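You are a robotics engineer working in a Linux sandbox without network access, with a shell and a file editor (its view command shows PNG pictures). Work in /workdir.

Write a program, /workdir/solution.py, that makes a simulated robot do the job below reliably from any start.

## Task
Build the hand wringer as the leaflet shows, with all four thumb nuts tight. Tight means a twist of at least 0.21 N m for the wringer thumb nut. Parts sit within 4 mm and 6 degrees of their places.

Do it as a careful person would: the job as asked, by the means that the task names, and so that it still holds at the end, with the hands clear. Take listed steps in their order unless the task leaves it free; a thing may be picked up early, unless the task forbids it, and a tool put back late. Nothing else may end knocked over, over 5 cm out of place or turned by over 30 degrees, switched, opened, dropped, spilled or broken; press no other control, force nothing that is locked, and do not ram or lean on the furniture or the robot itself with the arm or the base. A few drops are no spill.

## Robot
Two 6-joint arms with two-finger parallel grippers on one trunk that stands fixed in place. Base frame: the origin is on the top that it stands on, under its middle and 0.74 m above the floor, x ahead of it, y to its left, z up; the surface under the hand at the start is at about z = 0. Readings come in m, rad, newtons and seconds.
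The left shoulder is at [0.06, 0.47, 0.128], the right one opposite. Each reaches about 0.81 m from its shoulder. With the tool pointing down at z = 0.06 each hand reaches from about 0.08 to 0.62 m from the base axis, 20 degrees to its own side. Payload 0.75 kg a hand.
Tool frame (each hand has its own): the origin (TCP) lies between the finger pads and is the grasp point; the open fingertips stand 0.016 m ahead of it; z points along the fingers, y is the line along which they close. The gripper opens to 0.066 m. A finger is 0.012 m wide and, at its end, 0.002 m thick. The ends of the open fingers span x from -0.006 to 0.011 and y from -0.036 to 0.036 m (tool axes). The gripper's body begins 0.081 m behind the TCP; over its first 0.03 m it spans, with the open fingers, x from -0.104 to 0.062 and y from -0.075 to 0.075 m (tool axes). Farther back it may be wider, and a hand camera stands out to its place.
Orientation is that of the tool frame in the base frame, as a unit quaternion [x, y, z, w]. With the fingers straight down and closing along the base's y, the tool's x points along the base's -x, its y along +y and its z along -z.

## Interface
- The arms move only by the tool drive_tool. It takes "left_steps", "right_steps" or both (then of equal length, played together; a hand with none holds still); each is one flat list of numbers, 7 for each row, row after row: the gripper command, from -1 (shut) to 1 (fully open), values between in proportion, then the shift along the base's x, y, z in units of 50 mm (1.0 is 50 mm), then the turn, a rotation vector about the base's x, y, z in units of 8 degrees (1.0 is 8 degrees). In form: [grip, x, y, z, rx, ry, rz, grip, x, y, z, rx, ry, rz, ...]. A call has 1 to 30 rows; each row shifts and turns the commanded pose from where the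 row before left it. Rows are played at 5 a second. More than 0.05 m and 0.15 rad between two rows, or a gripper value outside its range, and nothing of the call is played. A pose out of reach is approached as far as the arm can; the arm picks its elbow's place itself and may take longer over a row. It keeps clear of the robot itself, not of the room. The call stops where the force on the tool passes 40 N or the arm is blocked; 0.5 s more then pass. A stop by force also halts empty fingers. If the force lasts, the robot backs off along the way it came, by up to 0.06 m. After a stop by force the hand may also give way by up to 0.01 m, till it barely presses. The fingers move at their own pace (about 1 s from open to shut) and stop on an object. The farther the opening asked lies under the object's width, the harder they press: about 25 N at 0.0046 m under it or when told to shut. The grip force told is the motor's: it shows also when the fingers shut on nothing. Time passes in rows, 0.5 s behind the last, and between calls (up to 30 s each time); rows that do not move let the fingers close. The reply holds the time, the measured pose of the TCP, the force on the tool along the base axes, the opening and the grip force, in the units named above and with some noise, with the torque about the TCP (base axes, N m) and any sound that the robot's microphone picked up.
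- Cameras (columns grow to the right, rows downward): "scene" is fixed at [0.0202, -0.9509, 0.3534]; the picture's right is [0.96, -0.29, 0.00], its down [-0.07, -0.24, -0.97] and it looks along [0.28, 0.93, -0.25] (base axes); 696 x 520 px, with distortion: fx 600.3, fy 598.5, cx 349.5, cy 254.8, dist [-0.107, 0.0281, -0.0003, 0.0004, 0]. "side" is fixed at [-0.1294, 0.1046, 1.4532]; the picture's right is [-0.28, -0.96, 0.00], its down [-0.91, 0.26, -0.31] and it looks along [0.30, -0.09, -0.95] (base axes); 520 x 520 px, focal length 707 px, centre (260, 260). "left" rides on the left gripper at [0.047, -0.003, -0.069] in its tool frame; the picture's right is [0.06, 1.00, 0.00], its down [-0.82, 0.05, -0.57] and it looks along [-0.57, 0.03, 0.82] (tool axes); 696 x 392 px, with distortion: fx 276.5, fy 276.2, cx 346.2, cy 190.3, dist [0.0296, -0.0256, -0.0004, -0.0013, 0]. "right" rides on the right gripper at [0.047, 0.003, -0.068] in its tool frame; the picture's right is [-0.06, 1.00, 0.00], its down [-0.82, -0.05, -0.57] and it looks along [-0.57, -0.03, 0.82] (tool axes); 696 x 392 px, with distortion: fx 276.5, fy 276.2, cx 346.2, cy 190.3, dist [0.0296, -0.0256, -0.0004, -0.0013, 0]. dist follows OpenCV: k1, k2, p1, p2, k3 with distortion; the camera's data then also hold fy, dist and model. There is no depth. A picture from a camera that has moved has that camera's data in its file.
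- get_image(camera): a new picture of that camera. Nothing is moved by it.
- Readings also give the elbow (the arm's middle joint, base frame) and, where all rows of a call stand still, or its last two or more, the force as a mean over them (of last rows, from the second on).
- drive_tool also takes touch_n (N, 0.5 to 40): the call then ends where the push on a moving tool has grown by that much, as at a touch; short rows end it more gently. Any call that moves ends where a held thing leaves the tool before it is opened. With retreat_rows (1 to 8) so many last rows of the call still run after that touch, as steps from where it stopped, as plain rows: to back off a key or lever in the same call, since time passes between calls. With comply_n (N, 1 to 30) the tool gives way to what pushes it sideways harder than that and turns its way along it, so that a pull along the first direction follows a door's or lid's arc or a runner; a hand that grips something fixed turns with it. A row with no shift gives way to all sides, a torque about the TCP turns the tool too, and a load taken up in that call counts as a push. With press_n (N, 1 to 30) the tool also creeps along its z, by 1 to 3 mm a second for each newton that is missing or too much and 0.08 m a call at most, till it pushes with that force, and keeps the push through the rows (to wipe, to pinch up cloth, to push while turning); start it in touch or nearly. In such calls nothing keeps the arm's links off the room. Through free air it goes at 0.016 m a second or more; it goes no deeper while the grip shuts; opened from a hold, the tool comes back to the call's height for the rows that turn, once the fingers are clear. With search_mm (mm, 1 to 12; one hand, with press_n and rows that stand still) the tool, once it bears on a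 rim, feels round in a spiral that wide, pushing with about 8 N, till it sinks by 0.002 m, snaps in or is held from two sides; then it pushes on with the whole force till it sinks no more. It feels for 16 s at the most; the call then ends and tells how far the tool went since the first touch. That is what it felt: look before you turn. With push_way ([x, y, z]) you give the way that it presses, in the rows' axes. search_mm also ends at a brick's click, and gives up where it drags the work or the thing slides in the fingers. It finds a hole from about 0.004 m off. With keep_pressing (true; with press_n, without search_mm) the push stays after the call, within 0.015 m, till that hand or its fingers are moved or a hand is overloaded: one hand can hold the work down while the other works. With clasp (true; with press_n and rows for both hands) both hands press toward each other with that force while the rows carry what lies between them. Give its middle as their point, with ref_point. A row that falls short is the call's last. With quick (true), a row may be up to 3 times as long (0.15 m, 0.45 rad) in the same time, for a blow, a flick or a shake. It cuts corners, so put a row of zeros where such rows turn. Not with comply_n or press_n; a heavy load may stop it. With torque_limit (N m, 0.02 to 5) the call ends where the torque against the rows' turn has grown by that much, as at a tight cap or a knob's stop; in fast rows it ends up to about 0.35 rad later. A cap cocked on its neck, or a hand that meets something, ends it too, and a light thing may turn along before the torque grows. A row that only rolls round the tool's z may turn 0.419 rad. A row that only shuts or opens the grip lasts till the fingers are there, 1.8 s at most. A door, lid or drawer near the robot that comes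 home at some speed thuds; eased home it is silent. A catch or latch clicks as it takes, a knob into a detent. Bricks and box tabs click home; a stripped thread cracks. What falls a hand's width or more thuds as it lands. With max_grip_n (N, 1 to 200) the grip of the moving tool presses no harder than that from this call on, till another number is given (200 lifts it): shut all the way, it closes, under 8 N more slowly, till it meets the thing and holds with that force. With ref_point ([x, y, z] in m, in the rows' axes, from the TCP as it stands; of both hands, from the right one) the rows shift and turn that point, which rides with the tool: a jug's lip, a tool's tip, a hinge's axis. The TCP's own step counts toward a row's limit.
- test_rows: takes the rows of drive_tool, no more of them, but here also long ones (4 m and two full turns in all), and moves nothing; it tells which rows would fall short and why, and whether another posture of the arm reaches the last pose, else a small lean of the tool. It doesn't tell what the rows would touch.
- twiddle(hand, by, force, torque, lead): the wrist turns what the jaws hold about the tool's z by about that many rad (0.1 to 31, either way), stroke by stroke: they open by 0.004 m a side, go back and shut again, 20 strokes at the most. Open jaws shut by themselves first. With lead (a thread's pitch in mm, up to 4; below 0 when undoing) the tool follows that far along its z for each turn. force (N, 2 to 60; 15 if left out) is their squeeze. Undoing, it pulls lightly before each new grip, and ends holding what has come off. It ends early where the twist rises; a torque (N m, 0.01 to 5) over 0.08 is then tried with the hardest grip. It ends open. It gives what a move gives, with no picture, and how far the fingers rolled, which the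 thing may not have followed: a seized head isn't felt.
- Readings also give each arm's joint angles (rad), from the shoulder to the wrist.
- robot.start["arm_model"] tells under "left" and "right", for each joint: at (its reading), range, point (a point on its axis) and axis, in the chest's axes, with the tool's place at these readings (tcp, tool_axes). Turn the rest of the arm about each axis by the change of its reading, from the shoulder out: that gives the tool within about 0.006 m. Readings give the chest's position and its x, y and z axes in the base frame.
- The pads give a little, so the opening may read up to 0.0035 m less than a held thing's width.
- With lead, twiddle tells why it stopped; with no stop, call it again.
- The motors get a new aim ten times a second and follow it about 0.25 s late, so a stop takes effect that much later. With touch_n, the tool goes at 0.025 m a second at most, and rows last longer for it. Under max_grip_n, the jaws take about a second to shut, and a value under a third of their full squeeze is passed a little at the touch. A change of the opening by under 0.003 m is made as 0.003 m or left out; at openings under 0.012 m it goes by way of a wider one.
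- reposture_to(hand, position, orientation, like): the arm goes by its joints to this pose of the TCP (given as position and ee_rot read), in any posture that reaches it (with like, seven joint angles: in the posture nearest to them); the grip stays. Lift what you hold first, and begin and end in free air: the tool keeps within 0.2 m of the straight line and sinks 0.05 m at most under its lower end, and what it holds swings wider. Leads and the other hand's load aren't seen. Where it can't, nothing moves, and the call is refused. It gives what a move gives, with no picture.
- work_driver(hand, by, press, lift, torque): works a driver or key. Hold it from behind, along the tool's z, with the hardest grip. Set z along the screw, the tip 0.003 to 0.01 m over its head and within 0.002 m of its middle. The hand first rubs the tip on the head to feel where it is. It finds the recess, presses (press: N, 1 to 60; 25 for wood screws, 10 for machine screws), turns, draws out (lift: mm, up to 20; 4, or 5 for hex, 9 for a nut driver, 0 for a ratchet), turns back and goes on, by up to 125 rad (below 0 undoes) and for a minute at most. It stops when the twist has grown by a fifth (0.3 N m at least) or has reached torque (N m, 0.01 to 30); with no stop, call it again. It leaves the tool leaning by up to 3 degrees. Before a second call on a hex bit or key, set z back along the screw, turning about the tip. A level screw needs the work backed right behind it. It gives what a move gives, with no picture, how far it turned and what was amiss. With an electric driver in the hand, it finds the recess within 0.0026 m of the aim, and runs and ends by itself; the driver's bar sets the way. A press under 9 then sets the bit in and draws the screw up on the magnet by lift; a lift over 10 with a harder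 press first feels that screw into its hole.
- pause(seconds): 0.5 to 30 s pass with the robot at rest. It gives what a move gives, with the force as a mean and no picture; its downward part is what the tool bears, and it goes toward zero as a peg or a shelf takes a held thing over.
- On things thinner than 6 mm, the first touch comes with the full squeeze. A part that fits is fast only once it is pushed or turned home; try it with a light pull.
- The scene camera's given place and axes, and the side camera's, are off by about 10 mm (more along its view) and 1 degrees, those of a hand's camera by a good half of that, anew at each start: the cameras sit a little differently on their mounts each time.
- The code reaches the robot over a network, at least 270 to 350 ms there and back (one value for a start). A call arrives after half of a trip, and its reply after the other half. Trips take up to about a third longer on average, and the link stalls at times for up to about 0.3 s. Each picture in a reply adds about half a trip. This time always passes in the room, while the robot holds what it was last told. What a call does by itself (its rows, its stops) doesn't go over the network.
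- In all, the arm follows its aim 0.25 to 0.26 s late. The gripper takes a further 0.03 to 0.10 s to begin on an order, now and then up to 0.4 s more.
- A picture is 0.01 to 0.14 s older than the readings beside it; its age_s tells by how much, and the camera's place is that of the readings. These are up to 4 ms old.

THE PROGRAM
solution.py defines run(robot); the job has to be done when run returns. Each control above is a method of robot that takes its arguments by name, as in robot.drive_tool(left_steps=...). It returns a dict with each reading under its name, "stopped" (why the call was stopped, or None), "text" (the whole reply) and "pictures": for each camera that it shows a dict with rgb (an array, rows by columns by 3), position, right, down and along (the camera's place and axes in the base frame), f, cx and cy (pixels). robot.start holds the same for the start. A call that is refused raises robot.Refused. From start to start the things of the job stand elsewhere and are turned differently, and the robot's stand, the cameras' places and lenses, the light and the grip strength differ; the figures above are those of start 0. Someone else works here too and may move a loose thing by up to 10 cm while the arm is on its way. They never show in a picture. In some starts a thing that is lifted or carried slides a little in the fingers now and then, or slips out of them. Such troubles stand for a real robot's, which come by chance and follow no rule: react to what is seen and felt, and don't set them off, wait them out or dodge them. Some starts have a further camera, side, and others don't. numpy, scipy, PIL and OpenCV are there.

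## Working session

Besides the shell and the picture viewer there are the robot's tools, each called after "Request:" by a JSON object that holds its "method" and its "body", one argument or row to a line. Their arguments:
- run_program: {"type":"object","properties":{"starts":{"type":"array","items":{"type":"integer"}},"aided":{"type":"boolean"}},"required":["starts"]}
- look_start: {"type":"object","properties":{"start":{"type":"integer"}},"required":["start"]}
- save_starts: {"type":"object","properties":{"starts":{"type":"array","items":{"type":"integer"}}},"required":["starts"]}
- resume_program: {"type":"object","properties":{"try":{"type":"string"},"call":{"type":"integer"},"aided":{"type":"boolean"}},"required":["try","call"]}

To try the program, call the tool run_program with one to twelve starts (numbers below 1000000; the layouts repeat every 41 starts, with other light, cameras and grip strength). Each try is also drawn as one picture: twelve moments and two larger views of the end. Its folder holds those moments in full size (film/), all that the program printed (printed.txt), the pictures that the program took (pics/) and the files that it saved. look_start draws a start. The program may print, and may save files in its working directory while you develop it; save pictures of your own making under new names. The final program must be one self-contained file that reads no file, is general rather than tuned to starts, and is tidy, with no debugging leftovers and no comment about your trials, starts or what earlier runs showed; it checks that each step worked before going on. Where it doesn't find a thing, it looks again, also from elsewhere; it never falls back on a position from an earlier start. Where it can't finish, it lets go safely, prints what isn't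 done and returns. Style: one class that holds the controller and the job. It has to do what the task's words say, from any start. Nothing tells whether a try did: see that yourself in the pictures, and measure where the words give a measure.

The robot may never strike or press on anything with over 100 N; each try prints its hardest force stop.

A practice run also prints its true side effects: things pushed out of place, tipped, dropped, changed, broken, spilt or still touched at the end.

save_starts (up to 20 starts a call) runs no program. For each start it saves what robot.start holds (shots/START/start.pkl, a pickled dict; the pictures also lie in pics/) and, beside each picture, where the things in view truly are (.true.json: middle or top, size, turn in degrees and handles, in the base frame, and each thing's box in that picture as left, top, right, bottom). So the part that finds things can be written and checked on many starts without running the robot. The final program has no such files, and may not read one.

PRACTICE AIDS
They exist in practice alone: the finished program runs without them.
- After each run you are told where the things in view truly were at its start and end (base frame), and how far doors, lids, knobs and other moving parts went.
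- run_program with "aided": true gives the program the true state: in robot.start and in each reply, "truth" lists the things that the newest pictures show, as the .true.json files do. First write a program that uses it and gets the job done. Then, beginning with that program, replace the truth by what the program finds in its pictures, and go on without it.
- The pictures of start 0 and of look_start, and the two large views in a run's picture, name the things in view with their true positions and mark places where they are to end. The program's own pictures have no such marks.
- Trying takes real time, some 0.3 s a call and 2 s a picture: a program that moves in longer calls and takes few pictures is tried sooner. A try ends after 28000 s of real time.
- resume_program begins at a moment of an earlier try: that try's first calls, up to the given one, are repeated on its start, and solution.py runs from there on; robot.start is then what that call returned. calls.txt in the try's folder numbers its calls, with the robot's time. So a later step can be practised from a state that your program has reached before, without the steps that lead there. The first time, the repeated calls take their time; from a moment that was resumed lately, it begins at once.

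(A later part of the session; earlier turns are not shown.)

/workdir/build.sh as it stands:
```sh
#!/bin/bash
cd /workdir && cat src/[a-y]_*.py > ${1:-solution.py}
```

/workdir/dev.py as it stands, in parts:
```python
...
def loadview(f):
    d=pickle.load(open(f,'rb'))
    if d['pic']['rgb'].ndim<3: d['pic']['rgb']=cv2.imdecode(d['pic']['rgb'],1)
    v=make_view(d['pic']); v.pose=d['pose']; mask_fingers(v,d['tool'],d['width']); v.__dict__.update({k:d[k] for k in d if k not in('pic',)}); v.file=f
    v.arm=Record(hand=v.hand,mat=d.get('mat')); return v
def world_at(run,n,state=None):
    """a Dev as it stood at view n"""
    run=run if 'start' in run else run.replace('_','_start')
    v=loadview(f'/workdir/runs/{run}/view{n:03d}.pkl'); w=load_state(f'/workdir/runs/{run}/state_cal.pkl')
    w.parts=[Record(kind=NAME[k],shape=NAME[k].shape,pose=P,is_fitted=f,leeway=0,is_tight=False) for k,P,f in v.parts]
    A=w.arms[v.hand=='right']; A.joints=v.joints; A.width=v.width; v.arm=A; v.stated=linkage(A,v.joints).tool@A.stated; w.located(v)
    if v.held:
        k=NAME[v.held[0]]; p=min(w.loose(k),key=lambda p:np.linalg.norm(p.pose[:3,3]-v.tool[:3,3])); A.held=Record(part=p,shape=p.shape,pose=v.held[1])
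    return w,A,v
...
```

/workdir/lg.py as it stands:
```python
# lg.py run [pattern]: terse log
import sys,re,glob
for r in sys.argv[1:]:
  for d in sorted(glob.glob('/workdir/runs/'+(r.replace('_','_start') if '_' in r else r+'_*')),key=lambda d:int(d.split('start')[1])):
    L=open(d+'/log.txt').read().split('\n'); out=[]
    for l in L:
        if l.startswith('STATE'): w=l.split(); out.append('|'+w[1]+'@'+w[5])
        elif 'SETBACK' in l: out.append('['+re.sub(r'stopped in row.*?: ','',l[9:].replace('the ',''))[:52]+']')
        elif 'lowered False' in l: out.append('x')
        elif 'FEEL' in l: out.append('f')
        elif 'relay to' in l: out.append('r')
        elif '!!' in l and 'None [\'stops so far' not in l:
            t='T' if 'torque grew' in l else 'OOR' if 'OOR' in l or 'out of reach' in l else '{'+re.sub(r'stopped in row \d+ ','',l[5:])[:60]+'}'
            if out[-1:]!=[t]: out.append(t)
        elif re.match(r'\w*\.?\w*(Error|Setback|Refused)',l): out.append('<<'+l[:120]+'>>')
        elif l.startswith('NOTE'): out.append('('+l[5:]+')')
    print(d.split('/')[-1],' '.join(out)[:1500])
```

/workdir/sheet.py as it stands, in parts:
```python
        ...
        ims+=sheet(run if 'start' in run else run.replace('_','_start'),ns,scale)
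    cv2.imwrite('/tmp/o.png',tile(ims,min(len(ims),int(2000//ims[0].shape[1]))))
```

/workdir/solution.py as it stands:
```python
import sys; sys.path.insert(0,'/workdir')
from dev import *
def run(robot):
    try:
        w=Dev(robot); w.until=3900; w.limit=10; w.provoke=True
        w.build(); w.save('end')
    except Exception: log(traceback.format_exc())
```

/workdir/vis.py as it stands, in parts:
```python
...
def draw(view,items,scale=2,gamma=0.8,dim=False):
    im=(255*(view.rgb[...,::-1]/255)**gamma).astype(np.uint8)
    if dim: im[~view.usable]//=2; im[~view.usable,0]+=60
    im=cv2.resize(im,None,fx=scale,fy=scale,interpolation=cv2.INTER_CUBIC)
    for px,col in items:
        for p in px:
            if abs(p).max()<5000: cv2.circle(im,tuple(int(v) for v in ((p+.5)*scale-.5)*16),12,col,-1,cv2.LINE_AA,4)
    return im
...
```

Request:
{"method": "run_program", "body": {
  "starts": [83,76,82,40,86,87,88,89,90,91,92,93],
  "aided": true
}}

```text
start 83: the program ran to its end; ended at 2368 s after 826 calls; force stops 0; side effects: none; picture: runs/027_start83/film.png
truly, at the start (base frame, m): drip pan middle [0.179, -0.005, 0.017], turned -38.0 degrees; drive roller middle [0.327, 0.277, 0.05], turned -90.0 degrees; pressure roller middle [0.247, 0.29, 0.05], turned -90.0 degrees; tall bearing block middle [0.532, -0.334, 0.027], turned 132.0 degrees; short bearing block middle [0.267, -0.209, 0.019], turned 60.0 degrees; tall bearing block middle [0.445, -0.339, 0.029], turned 29.0 degrees; short bearing block middle [0.339, -0.435, 0.018], turned 38.0 degrees; wringer yoke middle [0.493, 0.354, 0.019], turned 37.0 degrees; rubber buffer middle [0.402, -0.407, 0.019], turned -81.0 degrees; rubber buffer middle [0.3, -0.305, 0.019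], turned 16.0 degrees; rubber buffer middle [0.454, -0.15, 0.019], turned -3.0 degrees; rubber buffer middle [0.431, -0.196, 0.019], turned -28.0 degrees; wringer thumb nut middle [0.2, -0.318, 0.017], turned 158.0 degrees; wringer thumb nut middle [0.213, -0.149, 0.017], turned -121.0 degrees; wringer thumb nut middle [0.367, -0.178, 0.017], turned -176.0 degrees; wringer thumb nut middle [0.466, -0.44, 0.009], turned 113.0 degrees
truly, at the end (base frame, m): drip pan middle [0.422, 0.002, 0.032], turned -90.0 degrees; drive roller middle [0.423, -0.014, 0.064], turned -90.0 degrees; pressure roller middle [0.423, -0.001, 0.105], turned 90.0 degrees; tall bearing block middle [0.423, -0.098, 0.085], turned 90.0 degrees; short bearing block middle [0.423, -0.098, 0.116], turned 90.0 degrees; tall bearing block middle [0.424, 0.098, 0.085], turned 90.0 degrees; short bearing block middle [0.424, 0.098, 0.116], turned 90.0 degrees; wringer yoke middle [0.424, -0.001, 0.156], turned 90.0 degrees; rubber buffer middle [0.451, -0.098, 0.136], turned 97.0 degrees; rubber buffer middle [0.396, 0.098, 0.136], turned -125.0 degrees; rubber buffer middle [0.395, -0.098, 0.136], turned -151.0 degrees; rubber buffer middle [0.452, 0.098, 0.136], turned -43.0 degrees; wringer thumb nut middle [0.451, -0.098, 0.163], turned -74.0 degrees; wringer thumb nut middle [0.452, 0.098, 0.163], turned -24.0 degrees; wringer thumb nut middle [0.395, -0.098, 0.163], turned 48.0 degrees; wringer thumb nut middle [0.396, 0.098, 0.163], turned -100.0 degrees
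The wringer is built and its four thumb nuts are tight.

start 76: the program ran to its end; ended at 2390 s after 847 calls; force stops 0; side effects: none; picture: runs/027_start76/film.png
truly, at the start (base frame, m): drip pan middle [0.246, 0.078, 0.018], turned -95.0 degrees; drive roller middle [0.327, 0.327, 0.05], turned -90.0 degrees; pressure roller middle [0.247, 0.34, 0.05], turned -90.0 degrees; tall bearing block middle [0.208, -0.085, 0.029], turned -77.0 degrees; short bearing block middle [0.442, -0.192, 0.019], turned -91.0 degrees; tall bearing block middle [0.492, -0.418, 0.01], turned 173.0 degrees; short bearing block middle [0.353, -0.389, 0.017], turned 175.0 degrees; wringer yoke middle [0.448, 0.33, 0.019], turned -90.0 degrees; rubber buffer middle [0.456, -0.249, 0.019], turned 50.0 degrees; rubber buffer middle [0.203, -0.164, 0.019], turned -50.0 degrees; rubber buffer middle [0.278, -0.317, 0.019], turned -71.0 degrees; rubber buffer middle [0.328, -0.076, 0.019], turned 53.0 degrees; wringer thumb nut middle [0.178, -0.346, 0.01], turned -146.0 degrees; wringer thumb nut middle [0.439, -0.327, 0.017], turned 163.0 degrees; wringer thumb nut middle [0.257, -0.369, 0.017], turned -37.0 degrees; wringer thumb nut middle [0.366, -0.166, 0.017], turned 45.0 degrees
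truly, at the end (base frame, m): drip pan middle [0.429, 0.054, 0.032], turned -92.0 degrees; drive roller middle [0.427, 0.039, 0.064], turned -92.0 degrees; pressure roller middle [0.427, 0.052, 0.105], turned 88.0 degrees; tall bearing block middle [0.431, 0.15, 0.085], turned -92.0 degrees; short bearing block middle [0.424, -0.045, 0.116], turned -92.0 degrees; tall bearing block middle [0.424, -0.045, 0.085], turned -92.0 degrees; short bearing block middle [0.431, 0.149, 0.116], turned 88.0 degrees; wringer yoke middle [0.426, 0.052, 0.156], turned -92.0 degrees; rubber buffer middle [0.396, -0.045, 0.136], turned -148.0 degrees; rubber buffer middle [0.403, 0.151, 0.136], turned 121.0 degrees; rubber buffer middle [0.452, -0.046, 0.136], turned 151.0 degrees; rubber buffer middle [0.459, 0.149, 0.136], turned 75.0 degrees; wringer thumb nut middle [0.396, -0.045, 0.163], turned 111.0 degrees; wringer thumb nut middle [0.452, -0.047, 0.163], turned 20.0 degrees; wringer thumb nut middle [0.402, 0.151, 0.163], turned 9.0 degrees; wringer thumb nut middle [0.458, 0.149, 0.163], turned -52.0 degrees
The wringer is built and its four thumb nuts are tight.

start 82: the program ran to its end; ended at 2390 s after 843 calls; force stops 0; side effects: none; picture: runs/027_start82/film.png
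truly, at the start (base frame, m): drip pan middle [0.216, 0.039, 0.018], turned -97.0 degrees; drive roller middle [0.327, 0.277, 0.05], turned -90.0 degrees; pressure roller middle [0.247, 0.29, 0.05], turned -90.0 degrees; tall bearing block middle [0.417, -0.246, 0.029], turned 103.0 degrees; short bearing block middle [0.234, -0.159, 0.019], turned 29.0 degrees; tall bearing block middle [0.407, -0.161, 0.029], turned -85.0 degrees; short bearing block middle [0.518, -0.367, 0.018], turned 108.0 degrees; wringer yoke middle [0.529, 0.318, 0.018], turned -2.0 degrees; rubber buffer middle [0.362, -0.373, 0.019], turned -178.0 degrees; rubber buffer middle [0.502, -0.183, 0.019], turned 0.0 degrees; rubber buffer middle [0.302, -0.207, 0.019], turned -171.0 degrees; rubber buffer middle [0.264, -0.424, 0.019], turned -24.0 degrees; wringer thumb nut middle [0.19, -0.235, 0.017], turned 61.0 degrees; wringer thumb nut middle [0.191, -0.332, 0.017], turned 12.0 degrees; wringer thumb nut middle [0.228, -0.086, 0.017], turned 82.0 degrees; wringer thumb nut middle [0.427, -0.427, 0.017], turned 118.0 degrees
truly, at the end (base frame, m): drip pan middle [0.424, -0.001, 0.032], turned -90.0 degrees; drive roller middle [0.424, -0.014, 0.064], turned -90.0 degrees; pressure roller middle [0.424, 0.0, 0.105], turned 90.0 degrees; tall bearing block middle [0.424, 0.099, 0.085], turned 90.0 degrees; short bearing block middle [0.424, 0.098, 0.116], turned 90.0 degrees; tall bearing block middle [0.423, -0.098, 0.085], turned -90.0 degrees; short bearing block middle [0.423, -0.097, 0.116], turned 90.0 degrees; wringer yoke middle [0.424, 0.001, 0.156], turned -90.0 degrees; rubber buffer middle [0.395, 0.098, 0.136], turned 14.0 degrees; rubber buffer middle [0.452, 0.098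, 0.136], turned 93.0 degrees; rubber buffer middle [0.396, -0.098, 0.136], turned -52.0 degrees; rubber buffer middle [0.451, -0.098, 0.136], turned 134.0 degrees; wringer thumb nut middle [0.452, -0.098, 0.163], turned 153.0 degrees; wringer thumb nut middle [0.396, -0.098, 0.163], turned 92.0 degrees; wringer thumb nut middle [0.452, 0.098, 0.163], turned 86.0 degrees; wringer thumb nut middle [0.396, 0.098, 0.163], turned -71.0 degrees
The wringer is built and its four thumb nuts are tight.

start 40: the program ran to its end; ended at 2603 s after 940 calls; force stops 0; side effects: none; picture: runs/027_start40/film.png
truly, at the start (base frame, m): drip pan middle [0.232, 0.071, 0.018], turned 166.0 degrees; drive roller middle [0.327, 0.277, 0.05], turned -90.0 degrees; pressure roller middle [0.247, 0.29, 0.05], turned -90.0 degrees; tall bearing block middle [0.469, -0.189, 0.029], turned -141.0 degrees; short bearing block middle [0.357, -0.377, 0.019], turned -7.0 degrees; tall bearing block middle [0.383, -0.25, 0.029], turned -63.0 degrees; short bearing block middle [0.215, -0.434, 0.018], turned -1.0 degrees; wringer yoke middle [0.51, 0.342, 0.019], turned 14.0 degrees; rubber buffer middle [0.172, -0.166, 0.008], turned -98.0 degrees; rubber buffer middle [0.361, -0.163, 0.019], turned 161.0 degrees; rubber buffer middle [0.301, -0.16, 0.019], turned 35.0 degrees; rubber buffer middle [0.308, -0.414, 0.019], turned 114.0 degrees; wringer thumb nut middle [0.191, -0.325, 0.017], turned 161.0 degrees; wringer thumb nut middle [0.178, -0.029, 0.01], turned 29.0 degrees; wringer thumb nut middle [0.199, -0.237, 0.017], turned 19.0 degrees; wringer thumb nut middle [0.453, -0.352, 0.017], turned -63.0 degrees
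truly, at the end (base frame, m): drip pan middle [0.425, -0.001, 0.032], turned 90.0 degrees; drive roller middle [0.424, -0.014, 0.064], turned -90.0 degrees; pressure roller middle [0.424, -0.001, 0.105], turned 90.0 degrees; tall bearing block middle [0.424, -0.099, 0.085], turned 90.0 degrees; short bearing block middle [0.424, 0.098, 0.116], turned -90.0 degrees; tall bearing block middle [0.424, 0.099, 0.085], turned -90.0 degrees; short bearing block middle [0.424, -0.099, 0.116], turned 90.0 degrees; wringer yoke middle [0.423, 0.0, 0.156], turned -90.0 degrees; rubber buffer middle [0.395, -0.098, 0.136], turned -68.0 degrees; rubber buffer middle [0.452, -0.098, 0.136], turned 158.0 degrees; rubber buffer middle [0.451, 0.098, 0.136], turned 4.0 degrees; rubber buffer middle [0.397, 0.098, 0.136], turned -34.0 degrees; wringer thumb nut middle [0.396, -0.098, 0.163], turned -133.0 degrees; wringer thumb nut middle [0.452, 0.098, 0.163], turned 168.0 degrees; wringer thumb nut middle [0.396, 0.098, 0.163], turned -156.0 degrees; wringer thumb nut middle [0.452, -0.098, 0.163], turned 84.0 degrees
The wringer is built and its four thumb nuts are tight.

start 86: the program ran to its end; ended at 2520 s after 926 calls; force stops 0; side effects: none; picture: runs/027_start86/film.png
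truly, at the start (base frame, m): drip pan middle [0.224, -0.001, 0.018], turned 172.0 degrees; drive roller middle [0.327, 0.227, 0.05], turned -90.0 degrees; pressure roller middle [0.247, 0.24, 0.05], turned -90.0 degrees; tall bearing block middle [0.242, -0.2, 0.029], turned 9.0 degrees; short bearing block middle [0.317, -0.286, 0.019], turned -92.0 degrees; tall bearing block middle [0.403, -0.519, 0.014], turned -59.0 degrees; short bearing block middle [0.488, -0.446, 0.019], turned -164.0 degrees; wringer yoke middle [0.514, 0.283, 0.019], turned 146.0 degrees; rubber buffer middle [0.201, -0.428, 0.019], turned -175.0 degrees; rubber buffer middle [0.192, -0.082, 0.019], turned -115.0 degrees; rubber buffer middle [0.479, -0.363, 0.019], turned -135.0 degrees; rubber buffer middle [0.406, -0.393, 0.019], turned -170.0 degrees; wringer thumb nut middle [0.179, -0.227, 0.012], turned 107.0 degrees; wringer thumb nut middle [0.297, -0.161, 0.017], turned -12.0 degrees; wringer thumb nut middle [0.419, -0.329, 0.017], turned 31.0 degrees; wringer thumb nut middle [0.349, -0.359, 0.017], turned 112.0 degrees
truly, at the end (base frame, m): drip pan middle [0.421, -0.052, 0.032], turned -90.0 degrees; drive roller middle [0.423, -0.064, 0.064], turned -90.0 degrees; pressure roller middle [0.424, -0.051, 0.105], turned 90.0 degrees; tall bearing block middle [0.423, 0.048, 0.085], turned 90.0 degrees; short bearing block middle [0.423, 0.048, 0.116], turned -90.0 degrees; tall bearing block middle [0.423, -0.149, 0.085], turned -90.0 degrees; short bearing block middle [0.423, -0.149, 0.116], turned 90.0 degrees; wringer yoke middle [0.422, -0.051, 0.156], turned -90.0 degrees; rubber buffer middle [0.394, -0.148, 0.136], turned -85.0 degrees; rubber buffer middle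 [0.451, 0.047, 0.136], turned 37.0 degrees; rubber buffer middle [0.395, 0.048, 0.136], turned 151.0 degrees; rubber buffer middle [0.451, -0.148, 0.136], turned 0.0 degrees; wringer thumb nut middle [0.451, 0.047, 0.163], turned -44.0 degrees; wringer thumb nut middle [0.395, -0.148, 0.163], turned -85.0 degrees; wringer thumb nut middle [0.451, -0.149, 0.163], turned -74.0 degrees; wringer thumb nut middle [0.395, 0.048, 0.163], turned -168.0 degrees
The wringer is built and its four thumb nuts are tight.

start 87: the program ran to its end; ended at 2395 s after 821 calls; force stops 0; side effects: none; picture: runs/027_start87/film.png
truly, at the start (base frame, m): drip pan middle [0.184, 0.011, 0.017], turned 118.0 degrees; drive roller middle [0.327, 0.277, 0.05], turned -90.0 degrees; pressure roller middle [0.247, 0.29, 0.05], turned -90.0 degrees; tall bearing block middle [0.412, -0.209, 0.029], turned -32.0 degrees; short bearing block middle [0.198, -0.212, 0.019], turned 178.0 degrees; tall bearing block middle [0.394, -0.421, 0.029], turned 80.0 degrees; short bearing block middle [0.522, -0.37, 0.018], turned -102.0 degrees; wringer yoke middle [0.496, 0.359, 0.019], turned 28.0 degrees; rubber buffer middle [0.335, -0.065, 0.019], turned -90.0 degrees; rubber buffer middle [0.218, -0.36, 0.019], turned -25.0 degrees; rubber buffer middle [0.371, -0.293, 0.019], turned 76.0 degrees; rubber buffer middle [0.246, -0.125, 0.019], turned 104.0 degrees; wringer thumb nut middle [0.423, -0.317, 0.017], turned -38.0 degrees; wringer thumb nut middle [0.266, -0.331, 0.017], turned -139.0 degrees; wringer thumb nut middle [0.352, -0.178, 0.017], turned 80.0 degrees; wringer thumb nut middle [0.482, -0.272, 0.017], turned 129.0 degrees
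truly, at the end (base frame, m): drip pan middle [0.422, 0.001, 0.032], turned 90.0 degrees; drive roller middle [0.424, -0.013, 0.064], turned -90.0 degrees; pressure roller middle [0.423, 0.0, 0.105], turned 90.0 degrees; tall bearing block middle [0.424, -0.099, 0.085], turned -90.0 degrees; short bearing block middle [0.423, 0.099, 0.116], turned -90.0 degrees; tall bearing block middle [0.424, 0.099, 0.085], turned 90.0 degrees; short bearing block middle [0.424, -0.099, 0.116], turned -90.0 degrees; wringer yoke middle [0.425, -0.001, 0.156], turned -90.0 degrees; rubber buffer middle [0.451, 0.098, 0.136], turned -87.0 degrees; rubber buffer middle [0.395, 0.098, 0.136], turned 100.0 degrees; rubber buffer middle [0.452, -0.098, 0.136], turned -148.0 degrees; rubber buffer middle [0.395, -0.098, 0.136], turned -175.0 degrees; wringer thumb nut middle [0.452, -0.098, 0.163], turned -171.0 degrees; wringer thumb nut middle [0.396, 0.098, 0.163], turned 73.0 degrees; wringer thumb nut middle [0.452, 0.098, 0.163], turned 117.0 degrees; wringer thumb nut middle [0.396, -0.098, 0.163], turned -66.0 degrees
The wringer is built and its four thumb nuts are tight.

start 88: the program ran to its end; ended at 3170 s after 1214 calls; force stops 0; side effects: none; picture: runs/027_start88/film.png
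truly, at the start (base frame, m): drip pan middle [0.229, -0.058, 0.018], turned 112.0 degrees; drive roller middle [0.327, 0.277, 0.05], turned -90.0 degrees; pressure roller middle [0.247, 0.29, 0.05], turned -90.0 degrees; tall bearing block middle [0.385, -0.23, 0.029], turned 12.0 degrees; short bearing block middle [0.377, -0.438, 0.017], turned 58.0 degrees; tall bearing block middle [0.489, -0.428, 0.029], turned -147.0 degrees; short bearing block middle [0.512, -0.359, 0.019], turned -97.0 degrees; wringer yoke middle [0.501, 0.362, 0.019], turned -102.0 degrees; rubber buffer middle [0.336, -0.364, 0.019], turned -102.0 degrees; rubber buffer middle [0.373, -0.156, 0.019], turned 121.0 degrees; rubber buffer middle [0.309, -0.288, 0.019], turned 158.0 degrees; rubber buffer middle [0.239, -0.408, 0.019], turned -62.0 degrees; wringer thumb nut middle [0.467, -0.262, 0.017], turned 148.0 degrees; wringer thumb nut middle [0.192, -0.234, 0.017], turned 169.0 degrees; wringer thumb nut middle [0.2, -0.315, 0.017], turned -54.0 degrees; wringer thumb nut middle [0.267, -0.323, 0.017], turned -167.0 degrees
truly, at the end (base frame, m): drip pan middle [0.422, -0.002, 0.032], turned 90.0 degrees; drive roller middle [0.424, -0.014, 0.064], turned -90.0 degrees; pressure roller middle [0.247, 0.29, 0.05], turned -90.0 degrees; tall bearing block middle [0.424, 0.098, 0.085], turned 90.0 degrees; short bearing block middle [0.377, -0.438, 0.017], turned 58.0 degrees; tall bearing block middle [0.489, -0.428, 0.029], turned -147.0 degrees; short bearing block middle [0.512, -0.359, 0.019], turned -96.0 degrees; wringer yoke middle [0.501, 0.362, 0.019], turned -102.0 degrees; rubber buffer middle [0.336, -0.364, 0.019], turned -102.0 degrees; rubber buffer middle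 [0.373, -0.156, 0.019], turned 121.0 degrees; rubber buffer middle [0.309, -0.288, 0.019], turned 158.0 degrees; rubber buffer middle [0.239, -0.408, 0.019], turned -62.0 degrees; wringer thumb nut middle [0.467, -0.262, 0.017], turned 148.0 degrees; wringer thumb nut middle [0.192, -0.234, 0.017], turned 169.0 degrees; wringer thumb nut middle [0.2, -0.315, 0.017], turned -54.0 degrees; wringer thumb nut middle [0.267, -0.323, 0.017], turned -167.0 degrees
Not done: tall bearing block: 1 not fitted; pressure roller: 1 not fitted; short bearing block: 2 not fitted; rubber buffer: 4 not fitted; yoke: 1 not fitted; thumb nut: 4 not fitted; thumb nut: 4 not shown to be tight

start 89: the program ran to its end; ended at 2398 s after 867 calls; force stops 1, the hardest at 40 N; side effects: none; picture: runs/027_start89/film.png
truly, at the start (base frame, m): drip pan middle [0.233, 0.008, 0.018], turned 135.0 degrees; drive roller middle [0.327, 0.277, 0.05], turned -90.0 degrees; pressure roller middle [0.247, 0.29, 0.05], turned -90.0 degrees; tall bearing block middle [0.413, -0.261, 0.029], turned 70.0 degrees; short bearing block middle [0.254, -0.394, 0.019], turned -68.0 degrees; tall bearing block middle [0.509, -0.455, 0.01], turned 121.0 degrees; short bearing block middle [0.511, -0.312, 0.019], turned -84.0 degrees; wringer yoke middle [0.523, 0.3, 0.019], turned -163.0 degrees; rubber buffer middle [0.44, -0.143, 0.019], turned 82.0 degrees; rubber buffer middle [0.299, -0.132, 0.019], turned 105.0 degrees; rubber buffer middle [0.166, -0.249, 0.008], turned -87.0 degrees; rubber buffer middle [0.174, -0.36, 0.008], turned -86.0 degrees; wringer thumb nut middle [0.44, -0.315, 0.017], turned 167.0 degrees; wringer thumb nut middle [0.179, -0.146,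 0.012], turned -79.0 degrees; wringer thumb nut middle [0.33, -0.286, 0.017], turned 104.0 degrees; wringer thumb nut middle [0.33, -0.402, 0.017], turned -54.0 degrees
truly, at the end (base frame, m): drip pan middle [0.424, -0.001, 0.032], turned 90.0 degrees; drive roller middle [0.424, -0.015, 0.064], turned -90.0 degrees; pressure roller middle [0.424, -0.001, 0.105], turned 90.0 degrees; tall bearing block middle [0.423, 0.097, 0.085], turned 90.0 degrees; short bearing block middle [0.423, 0.097, 0.116], turned -89.0 degrees; tall bearing block middle [0.424, -0.099, 0.085], turned 90.0 degrees; short bearing block middle [0.424, -0.099, 0.116], turned 90.0 degrees; wringer yoke middle [0.424, -0.001, 0.156], turned 90.0 degrees; rubber buffer middle [0.453, 0.097, 0.136], turned -7.0 degrees; rubber buffer middle [0.396, 0.097, 0.136], turned -170.0 degrees; rubber buffer middle [0.452, -0.099, 0.136], turned -82.0 degrees; rubber buffer middle [0.396, -0.098, 0.136], turned -7.0 degrees; wringer thumb nut middle [0.451, -0.099, 0.163], turned 32.0 degrees; wringer thumb nut middle [0.452, 0.097, 0.163], turned -47.0 degrees; wringer thumb nut middle [0.396, 0.098, 0.163], turned -132.0 degrees; wringer thumb nut middle [0.395, -0.098, 0.163], turned -136.0 degrees
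The wringer is built and its four thumb nuts are tight.

start 90: the program ran to its end; ended at 1282 s after 515 calls; force stops 0; side effects: none; picture: runs/027_start90/film.png
truly, at the start (base frame, m): drip pan middle [0.227, 0.001, 0.018], turned 40.0 degrees; drive roller middle [0.327, 0.277, 0.05], turned -90.0 degrees; pressure roller middle [0.247, 0.29, 0.05], turned -90.0 degrees; tall bearing block middle [0.423, -0.231, 0.029], turned -14.0 degrees; short bearing block middle [0.334, -0.38, 0.019], turned 162.0 degrees; tall bearing block middle [0.509, -0.292, 0.029], turned 90.0 degrees; short bearing block middle [0.438, -0.365, 0.019], turned -90.0 degrees; wringer yoke middle [0.48, 0.349, 0.019], turned -73.0 degrees; rubber buffer middle [0.511, -0.386, 0.019], turned -167.0 degrees; rubber buffer middle [0.297, -0.214, 0.019], turned -70.0 degrees; rubber buffer middle [0.289, -0.143, 0.019], turned 131.0 degrees; rubber buffer middle [0.383, -0.319, 0.019], turned -21.0 degrees; wringer thumb nut middle [0.489, -0.243, 0.017], turned 103.0 degrees; wringer thumb nut middle [0.462, -0.405, 0.017], turned 163.0 degrees; wringer thumb nut middle [0.351, -0.209, 0.017], turned -94.0 degrees; wringer thumb nut middle [0.227, -0.374, 0.017], turned 83.0 degrees
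truly, at the end (base frame, m): drip pan middle [0.421, 0.002, 0.032], turned 90.0 degrees; drive roller middle [0.344, 0.255, 0.053], turned -95.0 degrees; pressure roller middle [0.247, 0.29, 0.05], turned -90.0 degrees; tall bearing block middle [0.423, -0.231, 0.029], turned -14.0 degrees; short bearing block middle [0.334, -0.38, 0.019], turned 162.0 degrees; tall bearing block middle [0.509, -0.292, 0.029], turned 90.0 degrees; short bearing block middle [0.438, -0.365, 0.019], turned -90.0 degrees; wringer yoke middle [0.48, 0.349, 0.019], turned -73.0 degrees; rubber buffer middle [0.511, -0.386, 0.019], turned -167.0 degrees; rubber buffer middle [0.297, -0.214, 0.019], turned -70.0 degrees; rubber buffer middle [0.289, -0.143, 0.019], turned 131.0 degrees; rubber buffer middle [0.383, -0.319, 0.019], turned -21.0 degrees; wringer thumb nut middle [0.489, -0.243, 0.017], turned 103.0 degrees; wringer thumb nut middle [0.462, -0.405, 0.017], turned 163.0 degrees; wringer thumb nut middle [0.351, -0.209, 0.017], turned -94.0 degrees; wringer thumb nut middle [0.227, -0.374, 0.017], turned 83.0 degrees
Not done: drive roller: 1 not fitted; tall bearing block: 2 not fitted; pressure roller: 1 not fitted; short bearing block: 2 not fitted; rubber buffer: 4 not fitted; yoke: 1 not fitted; thumb nut: 4 not fitted; thumb nut: 4 not shown to be tight

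start 91: the program ran to its end; ended at 2393 s after 851 calls; force stops 0; side effects: none; picture: runs/027_start91/film.png
truly, at the start (base frame, m): drip pan middle [0.197, 0.099, 0.018], turned -76.0 degrees; drive roller middle [0.327, 0.327, 0.05], turned -90.0 degrees; pressure roller middle [0.247, 0.34, 0.05], turned -90.0 degrees; tall bearing block middle [0.438, -0.15, 0.029], turned -90.0 degrees; short bearing block middle [0.398, -0.241, 0.019], turned -18.0 degrees; tall bearing block middle [0.508, -0.355, 0.029], turned -173.0 degrees; short bearing block middle [0.431, -0.337, 0.019], turned -144.0 degrees; wringer yoke middle [0.488, 0.404, 0.019], turned -53.0 degrees; rubber buffer middle [0.325, -0.064, 0.019], turned 116.0 degrees; rubber buffer middle [0.339, -0.363, 0.019], turned 117.0 degrees; rubber buffer middle [0.281, -0.277, 0.019], turned -147.0 degrees; rubber buffer middle [0.247, -0.346, 0.019], turned -118.0 degrees; wringer thumb nut middle [0.268, -0.229, 0.017], turned 171.0 degrees; wringer thumb nut middle [0.198, -0.354, 0.017], turned -96.0 degrees; wringer thumb nut middle [0.204, -0.197, 0.017], turned 174.0 degrees; wringer thumb nut middle [0.508, -0.272, 0.017], turned 95.0 degrees
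truly, at the end (base frame, m): drip pan middle [0.424, 0.053, 0.032], turned -90.0 degrees; drive roller middle [0.424, 0.037, 0.064], turned -90.0 degrees; pressure roller middle [0.423, 0.051, 0.105], turned 90.0 degrees; tall bearing block middle [0.424, 0.15, 0.085], turned -90.0 degrees; short bearing block middle [0.424, 0.148, 0.116], turned -90.0 degrees; tall bearing block middle [0.424, -0.047, 0.085], turned -90.0 degrees; short bearing block middle [0.423, -0.047, 0.116], turned 90.0 degrees; wringer yoke middle [0.424, 0.051, 0.156], turned -90.0 degrees; rubber buffer middle [0.396, -0.047, 0.136], turned 179.0 degrees; rubber buffer middle [0.451, -0.047, 0.136], turned 5.0 degrees; rubber buffer middle [0.396, 0.148, 0.136], turned -120.0 degrees; rubber buffer middle [0.452, 0.15, 0.136], turned -144.0 degrees; wringer thumb nut middle [0.395, 0.149, 0.163], turned -113.0 degrees; wringer thumb nut middle [0.396, -0.047, 0.163], turned 37.0 degrees; wringer thumb nut middle [0.451, 0.149, 0.163], turned -59.0 degrees; wringer thumb nut middle [0.452, -0.047, 0.163], turned 62.0 degrees
The wringer is built and its four thumb nuts are tight.

start 92: the program ran to its end; ended at 2409 s after 855 calls; force stops 0; side effects: none; picture: runs/027_start92/film.png
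truly, at the start (base frame, m): drip pan middle [0.212, -0.061, 0.018], turned -172.0 degrees; drive roller middle [0.327, 0.277, 0.05], turned -90.0 degrees; pressure roller middle [0.247, 0.29, 0.05], turned -90.0 degrees; tall bearing block middle [0.398, -0.182, 0.029], turned 97.0 degrees; short bearing block middle [0.438, -0.255, 0.019], turned -90.0 degrees; tall bearing block middle [0.532, -0.343, 0.027], turned 112.0 degrees; short bearing block middle [0.474, -0.402, 0.019], turned -109.0 degrees; wringer yoke middle [0.435, 0.362, 0.019], turned 92.0 degrees; rubber buffer middle [0.276, -0.147, 0.019], turned 155.0 degrees; rubber buffer middle [0.213, -0.385, 0.019], turned -103.0 degrees; rubber buffer middle [0.401, -0.35, 0.019], turned -170.0 degrees; rubber buffer middle [0.318, -0.326, 0.019], turned 134.0 degrees; wringer thumb nut middle [0.305, -0.411, 0.017], turned -109.0 degrees; wringer thumb nut middle [0.379, -0.42, 0.017], turned 38.0 degrees; wringer thumb nut middle [0.311, -0.277, 0.017], turned 154.0 degrees; wringer thumb nut middle [0.363, -0.23, 0.017], turned -112.0 degrees
truly, at the end (base frame, m): drip pan middle [0.421, 0.002, 0.032], turned -90.0 degrees; drive roller middle [0.424, -0.014, 0.064], turned -90.0 degrees; pressure roller middle [0.423, -0.001, 0.105], turned 90.0 degrees; tall bearing block middle [0.423, -0.098, 0.085], turned 90.0 degrees; short bearing block middle [0.423, -0.098, 0.116], turned 90.0 degrees; tall bearing block middle [0.424, 0.099, 0.085], turned 90.0 degrees; short bearing block middle [0.424, 0.098, 0.116], turned -90.0 degrees; wringer yoke middle [0.423, 0.0, 0.156], turned -90.0 degrees; rubber buffer middle [0.451, 0.099, 0.136], turned 143.0 degrees; rubber buffer middle [0.395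, -0.098, 0.136], turned 141.0 degrees; rubber buffer middle [0.396, 0.098, 0.136], turned 107.0 degrees; rubber buffer middle [0.45, -0.098, 0.136], turned -30.0 degrees; wringer thumb nut middle [0.451, 0.098, 0.163], turned 90.0 degrees; wringer thumb nut middle [0.451, -0.098, 0.163], turned 179.0 degrees; wringer thumb nut middle [0.395, 0.098, 0.163], turned 0.0 degrees; wringer thumb nut middle [0.395, -0.098, 0.163], turned 135.0 degrees
The wringer is built and its four thumb nuts are tight.

start 93: the program ran to its end; ended at 2391 s after 827 calls; force stops 0; side effects: none; picture: runs/027_start93/film.png
truly, at the start (base frame, m): drip pan middle [0.205, -0.05, 0.018], turned 30.0 degrees; drive roller middle [0.327, 0.277, 0.05], turned -90.0 degrees; pressure roller middle [0.247, 0.29, 0.05], turned -90.0 degrees; tall bearing block middle [0.375, -0.191, 0.029], turned 0.0 degrees; short bearing block middle [0.202, -0.299, 0.019], turned 136.0 degrees; tall bearing block middle [0.228, -0.422, 0.029], turned -58.0 degrees; short bearing block middle [0.521, -0.386, 0.018], turned -116.0 degrees; wringer yoke middle [0.448, 0.28, 0.019], turned -90.0 degrees; rubber buffer middle [0.167, -0.167, 0.008], turned -92.0 degrees; rubber buffer middle [0.189, -0.234, 0.019], turned 16.0 degrees; rubber buffer middle [0.432, -0.169, 0.019], turned -43.0 degrees; rubber buffer middle [0.314, -0.221, 0.019], turned 86.0 degrees; wringer thumb nut middle [0.394, -0.391, 0.017], turned 167.0 degrees; wringer thumb nut middle [0.229, -0.184, 0.017], turned 51.0 degrees; wringer thumb nut middle [0.335, -0.417, 0.017], turned 144.0 degrees; wringer thumb nut middle [0.442, -0.414, 0.017], turned -150.0 degrees
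truly, at the end (base frame, m): drip pan middle [0.421, 0.002, 0.032], turned 90.0 degrees; drive roller middle [0.424, -0.014, 0.064], turned -90.0 degrees; pressure roller middle [0.424, 0.0, 0.105], turned 90.0 degrees; tall bearing block middle [0.423, -0.098, 0.085], turned -90.0 degrees; short bearing block middle [0.424, 0.098, 0.116], turned 90.0 degrees; tall bearing block middle [0.423, 0.099, 0.085], turned -90.0 degrees; short bearing block middle [0.423, -0.098, 0.116], turned -90.0 degrees; wringer yoke middle [0.424, 0.0, 0.156], turned -90.0 degrees; rubber buffer middle [0.394, -0.097, 0.136], turned 60.0 degrees; rubber buffer middle [0.451, 0.098, 0.136], turned -45.0 degrees; rubber buffer middle [0.395, 0.098, 0.136], turned -120.0 degrees; rubber buffer middle [0.451, -0.098, 0.136], turned -174.0 degrees; wringer thumb nut middle [0.451, -0.098, 0.163], turned -102.0 degrees; wringer thumb nut middle [0.451, 0.098, 0.163], turned -25.0 degrees; wringer thumb nut middle [0.395, -0.098, 0.163], turned 34.0 degrees; wringer thumb nut middle [0.395, 0.098, 0.163], turned -30.0 degrees
The wringer is built and its four thumb nuts are tight.
```

```bash
cd /workdir; ./build.sh; python lg.py 027 | cut -c1-900
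```

```text
027_start40 |cal@45 |drip0@109 f |drive0@192 |tall0@246 r f |tall1@336 |pressure0@402 |short0@460 r f |short1@553 r |rubber0@646 (early) |rubber1@699 (early) (notinplace) (hangs 28) (takenback) x [rubber buffer has shifted too far in fingers] (notinplace) (hangs 28) [rubber buffer has not stayed in its place] (slidin True) |rubber2@897 (early) |rubber3@945 (early) (notinplace) (hangs 29) (takenback) x [rubber buffer has shifted too far in fingers] [rubber buffer lies otherwise than it seemed] r r [rubber buffer lies otherwise than it seemed] |yoke0@1186 |thumb0@1259 |thumb1@1305 |thumb2@1356 |thumb3@1403 f |spin@1444 (spun) |spin@1620 (spun) |spin@1784 (spun) |spin@1938 (spun) T (snug) T (snug) T (snug) T (snug) T (tight) T (snug) T (tight) T (tight) T (tight) |end@2602
027_start76 |cal@45 |drip0@119 |drive0@197 |tall0@258 r |tall1@358 r |pressure0@458 |short0@517 r f |short1@612 f |rubber0@673 (early) |rubber1@736 (early) |rubber2@788 (early) (notinplace) (hangs 28) [rubber buffer has not stayed in its place] (slidin True) |rubber3@886 (early) |yoke0@937 f |thumb0@1003 f |thumb1@1066 r |thumb2@1150 |thumb3@1190 [thumb nut lies otherwise than it seemed] |spin@1244 (spun) |spin@1406 (spun) |spin@1566 (spun) |spin@1738 (spun) T (snug) T (snug) T (snug) [fingers did not get round a thumb nut] (base [4.91.10.][0.0.-1.7]) T (snug) T (tight) T (tight) T (tight) T (tight) |end@2389
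027_start82 |cal@44 |drip0@120 f |drive0@193 |tall0@252 r f f |tall1@379 |pressure0@437 |short0@504 f |short1@566 r |rubber0@663 r (early) |rubber1@762 (early) |rubber2@835 (early) |rubber3@896 (early) |yoke0@958 |thumb0@1038 |thumb1@1086 |thumb2@1145 [thumb nut lies otherwise than it seemed] |thumb3@1192 |spin@1229 (spun) |spin@1404 (spun) |spin@1559 (spun) |spin@1713 (spun) T (snug) T (snug) T (snug) T (snug) T (tight) T (snug) T (tight) T (tight) T (tight) |end@2390
027_start83 |cal@45 |drip0@139 |drive0@199 |tall0@263 r |tall1@355 |pressure0@424 |short0@484 [short bearing block is no longer where it was] (slidin False) r (slidin False) |short1@597 |rubber0@661 r (early) (notinplace) (hangs 28) [rubber buffer has not stayed in its place] (slidin True) |rubber1@785 (early) |rubber2@845 (early) (notinplace) (hangs 28) (takenback) |rubber3@943 (early) |yoke0@998 |thumb0@1055 |thumb1@1104 |thumb2@1156 |thumb3@1196 |spin@1250 (spun) |spin@1423 (spun) |spin@1576 (spun) |spin@1749 (spun) T (snug) T (snug) T (snug) T (snug) T (tight) T (tight) T (tight) T (tight) |end@2368
027_start86 |cal@49 |drip0@130 |drive0@202 |tall0@270 f |tall1@342 [tall bearing block lies otherwise than it seemed] r |pressure0@458 |short0@522 |short1@571 |rubber0@631 (early) (notinplace) (hangs 29) (takenback) x [rubber buffer does not go into its place] (base [0.0.0.][0.0.0.]) |rubber1@887 (early) |rubber2@948 (early) |rubber3@1004 (early) |yoke0@1052 r |thumb0@1180 f f f |thumb1@1269 |thumb2@1326 f |thumb3@1376 |spin@1421 (spun) |spin@1590 (spun) |spin@1751 (spun) |spin@1916 (spun) T (snug) T (snug) T (snug) T (snug) T (tight) T (tight) T (tight) T (tight) |end@2520
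027_start87 |cal@49 |drip0@156 |drive0@229 |tall0@285 r |tall1@380 |pressure0@449 |short0@514 f |short1@575 |rubber0@629 (early) (notinplace) (hangs 28) [rubber buffer has not stayed in its place] (slidin True) |rubber1@734 [rubber buffer is no longer where it was] (slidin False) (early) |rubber2@809 (early) |rubber3@862 (early) (notinplace) (hangs 29) [rubber buffer has not stayed in its place] (slidin True) |yoke0@957 {#409 (left hand): the held thing left the tool; the commande} [left arm was stopped: held thing left tool; commande] (base [0.0.0.][0.0.0.]) (slidin False) |thumb0@1076 |thumb1@1128 |thumb2@1182 |thumb3@1223 f |spin@1277 (spun) |spin@1447 (spun) |spin@1612 (spun) |spin@1775 (spun) T (snug) T (snug) T (snug) T (snug) T (tight) T (tight) T (tight) T (tight) |end@2395
027_start88 |cal@47 |drip0@385 f |drive0@749 |tall0@810 [tall bearing block is no longer where it was] (slidin False) [there is no tall bearing block to be seen] (slidin False) [there is no tall bearing block to be seen] (slidin False) r (slidin False) |tall1@2051 [there is no tall bearing block to be seen] (slidin False) [there is no tall bearing block to be seen] (slidin False) [there is no tall bearing block to be seen] (slidin False) [there is no tall bearing block to be seen] [tall bearing block could not be fitted] |end@3170
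027_start89 |cal@46 |drip0@109 f (aside rubber) r |drive0@224 |tall0@291 r |tall1@384 [no hand can get at a tall bearing block] (makeroom tall bearing block) [no hand can get at a tall bearing block] (makeroom tall bearing block) [no hand can get at a tall bearing block] (makeroom tall bearing block) r |pressure0@516 |short0@583 r |short1@663 [short bearing block lies otherwise than it seemed] |rubber0@727 (early) |rubber1@783 (early) (notinplace) (hangs 29) (takenback) |rubber2@868 (early) |rubber3@915 r (early) |yoke0@997 |thumb0@1069 |thumb1@1108 |thumb2@1165 f |thumb3@1216 |spin@1252 (spun) |spin@1414 (spun) |spin@1571 (spun) |spin@1748 (spun) T (snug) {#747 (left hand): the force on the tool passed its limit at } [left arm was stopped: force on tool passed its limit] (base [0.0.0.][0.0.0.]) T (snug) T (snug) T (tight) T (snug) T (snug) T (tight) T (tight) T (tight) |end@2398
027_start90 |cal@43 |drip0@107 |drive0@178 {#84 (left hand): the held thing left the tool; the commanded} [left arm was stopped: held thing left tool; commande] (base [0.0.0.][0.0.0.]) (slidin False) [there is no drive roller to be seen] (slidin False) [there is no drive roller to be seen] (slidin False) [there is no drive roller to be seen] (slidin False) [there is no drive roller to be seen] [drive roller could not be fitted] |end@1282
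027_start91 |cal@48 |drip0@115 f |drive0@197 |tall0@258 r |tall1@352 |pressure0@405 |short0@471 r |short1@555 |rubber0@610 [rubber buffer is no longer where it was] (slidin False) r (slidin False) (early) (notinplace) (hangs 28) [rubber buffer has not stayed in its place] (slidin True) |rubber1@791 r (slidin False) (early) |rubber2@887 (early) |rubber3@938 (early) |yoke0@1030 |thumb0@1087 |thumb1@1134 f |thumb2@1184 |thumb3@1232 |spin@1273 (spun) |spin@1436 (spun) |spin@1601 (spun) |spin@1766 (spun) T (snug) T (snug) T (snug) T (snug) T (tight) T (tight) T (tight) T (tight) |end@2393
027_start92 |cal@49 |drip0@134 f (notinplace) (hangs -1) (takenback) [base of wringer does not show where it was] (base [0.0.0.][0.0.0.]) |drive0@319 |tall0@389 r |tall1@486 |pressure0@551 |short0@616 r f |short1@724 |rubber0@774 (early) |rubber1@829 (early) |rubber2@877 (early) (notinplace) (hangs 28) [rubber buffer has not stayed in its place] (slidin True) |rubber3@954 (early) |yoke0@1001 |thumb0@1063 |thumb1@1117 |thumb2@1177 |thumb3@1225 |spin@1270 (spun) |spin@1429 (spun) |spin@1594 (spun) |spin@1768 (spun) T (snug) T (snug) T (snug) T (snug) T (tight) T (tight) T (tight) T (tight) |end@2409
027_start93 |cal@46 |drip0@118 |drive0@193 |tall0@258 r |tall1@340 |pressure0@404 |short0@465 r |short1@550 [short bearing block lies otherwise than it seemed] r |rubber0@665 (early) |rubber1@743 (early) |rubber2@789 (early) (notinplace) (hangs None) (takenback) |rubber3@888 [rubber buffer lies otherwise than it seemed] (early) |yoke0@955 |thumb0@1011 f f |thumb1@1103 |thumb2@1157 |thumb3@1200 |spin@1243 (spun) |spin@1416 (spun) |spin@1586 (spun) |spin@1748 (spun) T (snug) T (snug) T (snug) T (snug) T (tight) T (tight) T (tight) T (snug) T (tight) |end@2391
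```

```bash
cd /workdir && cat show.sh; ./show.sh 027_90 drive0 end 'err|view|crept' | cut -c1-170 | head -70
```

```text
#!/bin/bash
# show.sh 021_31 from to [all]
d=runs/${1/_/_start}
awk "/STATE $2/{f=1} /STATE $3 /{f=0} f" $d/log.txt | grep -vE "${4:-^     |examine}" | sed 's/share [0-9.]* //; s/  */ /g' | cut -c1-${W:-120}
STATE drive0 call 72 t 178 cpu 41
 plan drive roller left cost 1.41 [331.6 289.9 51.8] up [-0.02 -0.01 1. ] lean 16 w40 cpu 0.1
 examine v27 drive roller True 0.63 [-1.6 -1. -1.2] [0.2 0. 0.1]
 confirm v28 drive roller True 0.36 [0. 0. 0.] [0. 0. 0.]
 l open 0.0 -> w39.1 f21.4
 grip v29l 0.66 [-0. 0.1 -0.6] [-0.1 0.7 -0.3] T[-2.6 0.2 -0.6] t11
 !! #84 stopped in row 5 (left hand): the held thing left the tool; the commanded pose is now the measured one []
 SETBACK the left arm was stopped: stopped in row 5 (left hand): the held thing left the tool; the commanded pose is now
 l open 0.0 -> w0.0 f15.1
 l open 9.0 -> w9.9 f0.1
 l open 66.0 -> w66.0 f0.0
NOTE base [0.0.0.][0.0.0.]
NOTE slidin False
 SLID v31 False T[-81.5 269.2 -11.2] t22
 SETBACK there is no drive roller to be seen
NOTE slidin False
 SLID v80 False T[-81.5 269.2 -11.2] t22
 SETBACK there is no drive roller to be seen
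NOTE slidin False
 SLID v129 False T[-81.5 269.2 -11.2] t22
 SETBACK there is no drive roller to be seen
NOTE slidin False
 SLID v178 False T[-81.5 269.2 -11.2] t22
 SETBACK there is no drive roller to be seen
 SETBACK the drive roller could not be fitted
```

```bash
cd /workdir && cat sheet.py | head -30; cat > /tmp/p1.py <<'E'
import sys; sys.path.insert(0,'/workdir')
from dev import *
run=sys.argv[1].replace('_','_start'); ims=[]
for n in map(int,sys.argv[3:]):
    v=loadview(f'runs/{run}/view{n:03d}.pkl'); im=draw(v,[],float(sys.argv[2]),1); cv2.putText(im,'%d%s'%(n,v.hand[0]),(3,16),0,.6,(0,255,255),1); ims.append(im)
k=max(1,int(1750//ims[0].shape[1])); ims+=[0*ims[0]]*(-len(ims)%k)
cv2.imwrite('/tmp/o.png',np.vstack([np.hstack(ims[i:i+k]) for i in range(0,len(ims),k)]))
E
python /tmp/p1.py 027_90 0.8 27 29 32 33 34 35; python - <<'E'
import sys; sys.path.insert(0,'/workdir')
from dev import *
v=loadview('runs/027_start90/view032.pkl'); print([t for t in v.truth if 'roller' in t['name']])
E
```

```text
# sheet.py run first last [cols] [scale]: views with fits drawn
from dev import *
import sys
def sheet(run,ns,scale=1.0):
    F=loadall(f'runs/{run}/fits.pkl'); ims=[]
    for n in ns:
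        v=loadview(f'runs/{run}/view{n:03d}.pkl'); it=[]; txt=f'{run[4:]} v{n} {v.hand[0]}'
        for m,l,name,P in F:
            if m==n:
                S=STATION if name=='station' else NAME[name].shape
                it.append((visible_edges(v,S,P).pixels,(255,0,255) if name=='station' else (0,255,0))); txt+=' '+l
        im=draw(v,it,1.5)[:,150:-150]; im=cv2.resize(im,None,fx=scale/1.5,fy=scale/1.5,interpolation=cv2.INTER_AREA); cv2.putText(im,txt,(3,14),0,.45,(0,255,255),1); ims.append(im)
    return ims
if __name__=='__main__':
    ims=[]; scale=1.0
    for a in sys.argv[1:]:
        if a.startswith('x'): scale=float(a[1:]); continue
        run,l=a.split(':'); ns=[]
        for p in l.split(','): ns+=list(range(int(p.split('-')[0]),int(p.split('-')[-1])+1))
        ims+=sheet(run if 'start' in run else run.replace('_','_start'),ns,scale)
    cv2.imwrite('/tmp/o.png',tile(ims,min(len(ims),int(2000//ims[0].shape[1]))))
[{'name': 'drive roller', 'centre': [0.344, 0.255, 0.053], 'size': [0.25, 0.062, 0.062], 'yaw': -95.0, 'tilt': 22, 'foot_top_z': [-0.021, 0.127]}, {'name': 'pressure roller', 'centre': [0.247, 0.29, 0.05], 'size': [0.224, 0.04, 0.04], 'yaw': -90.0, 'tilt': 11, 'foot_top_z': [0.027, 0.074]}]
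```

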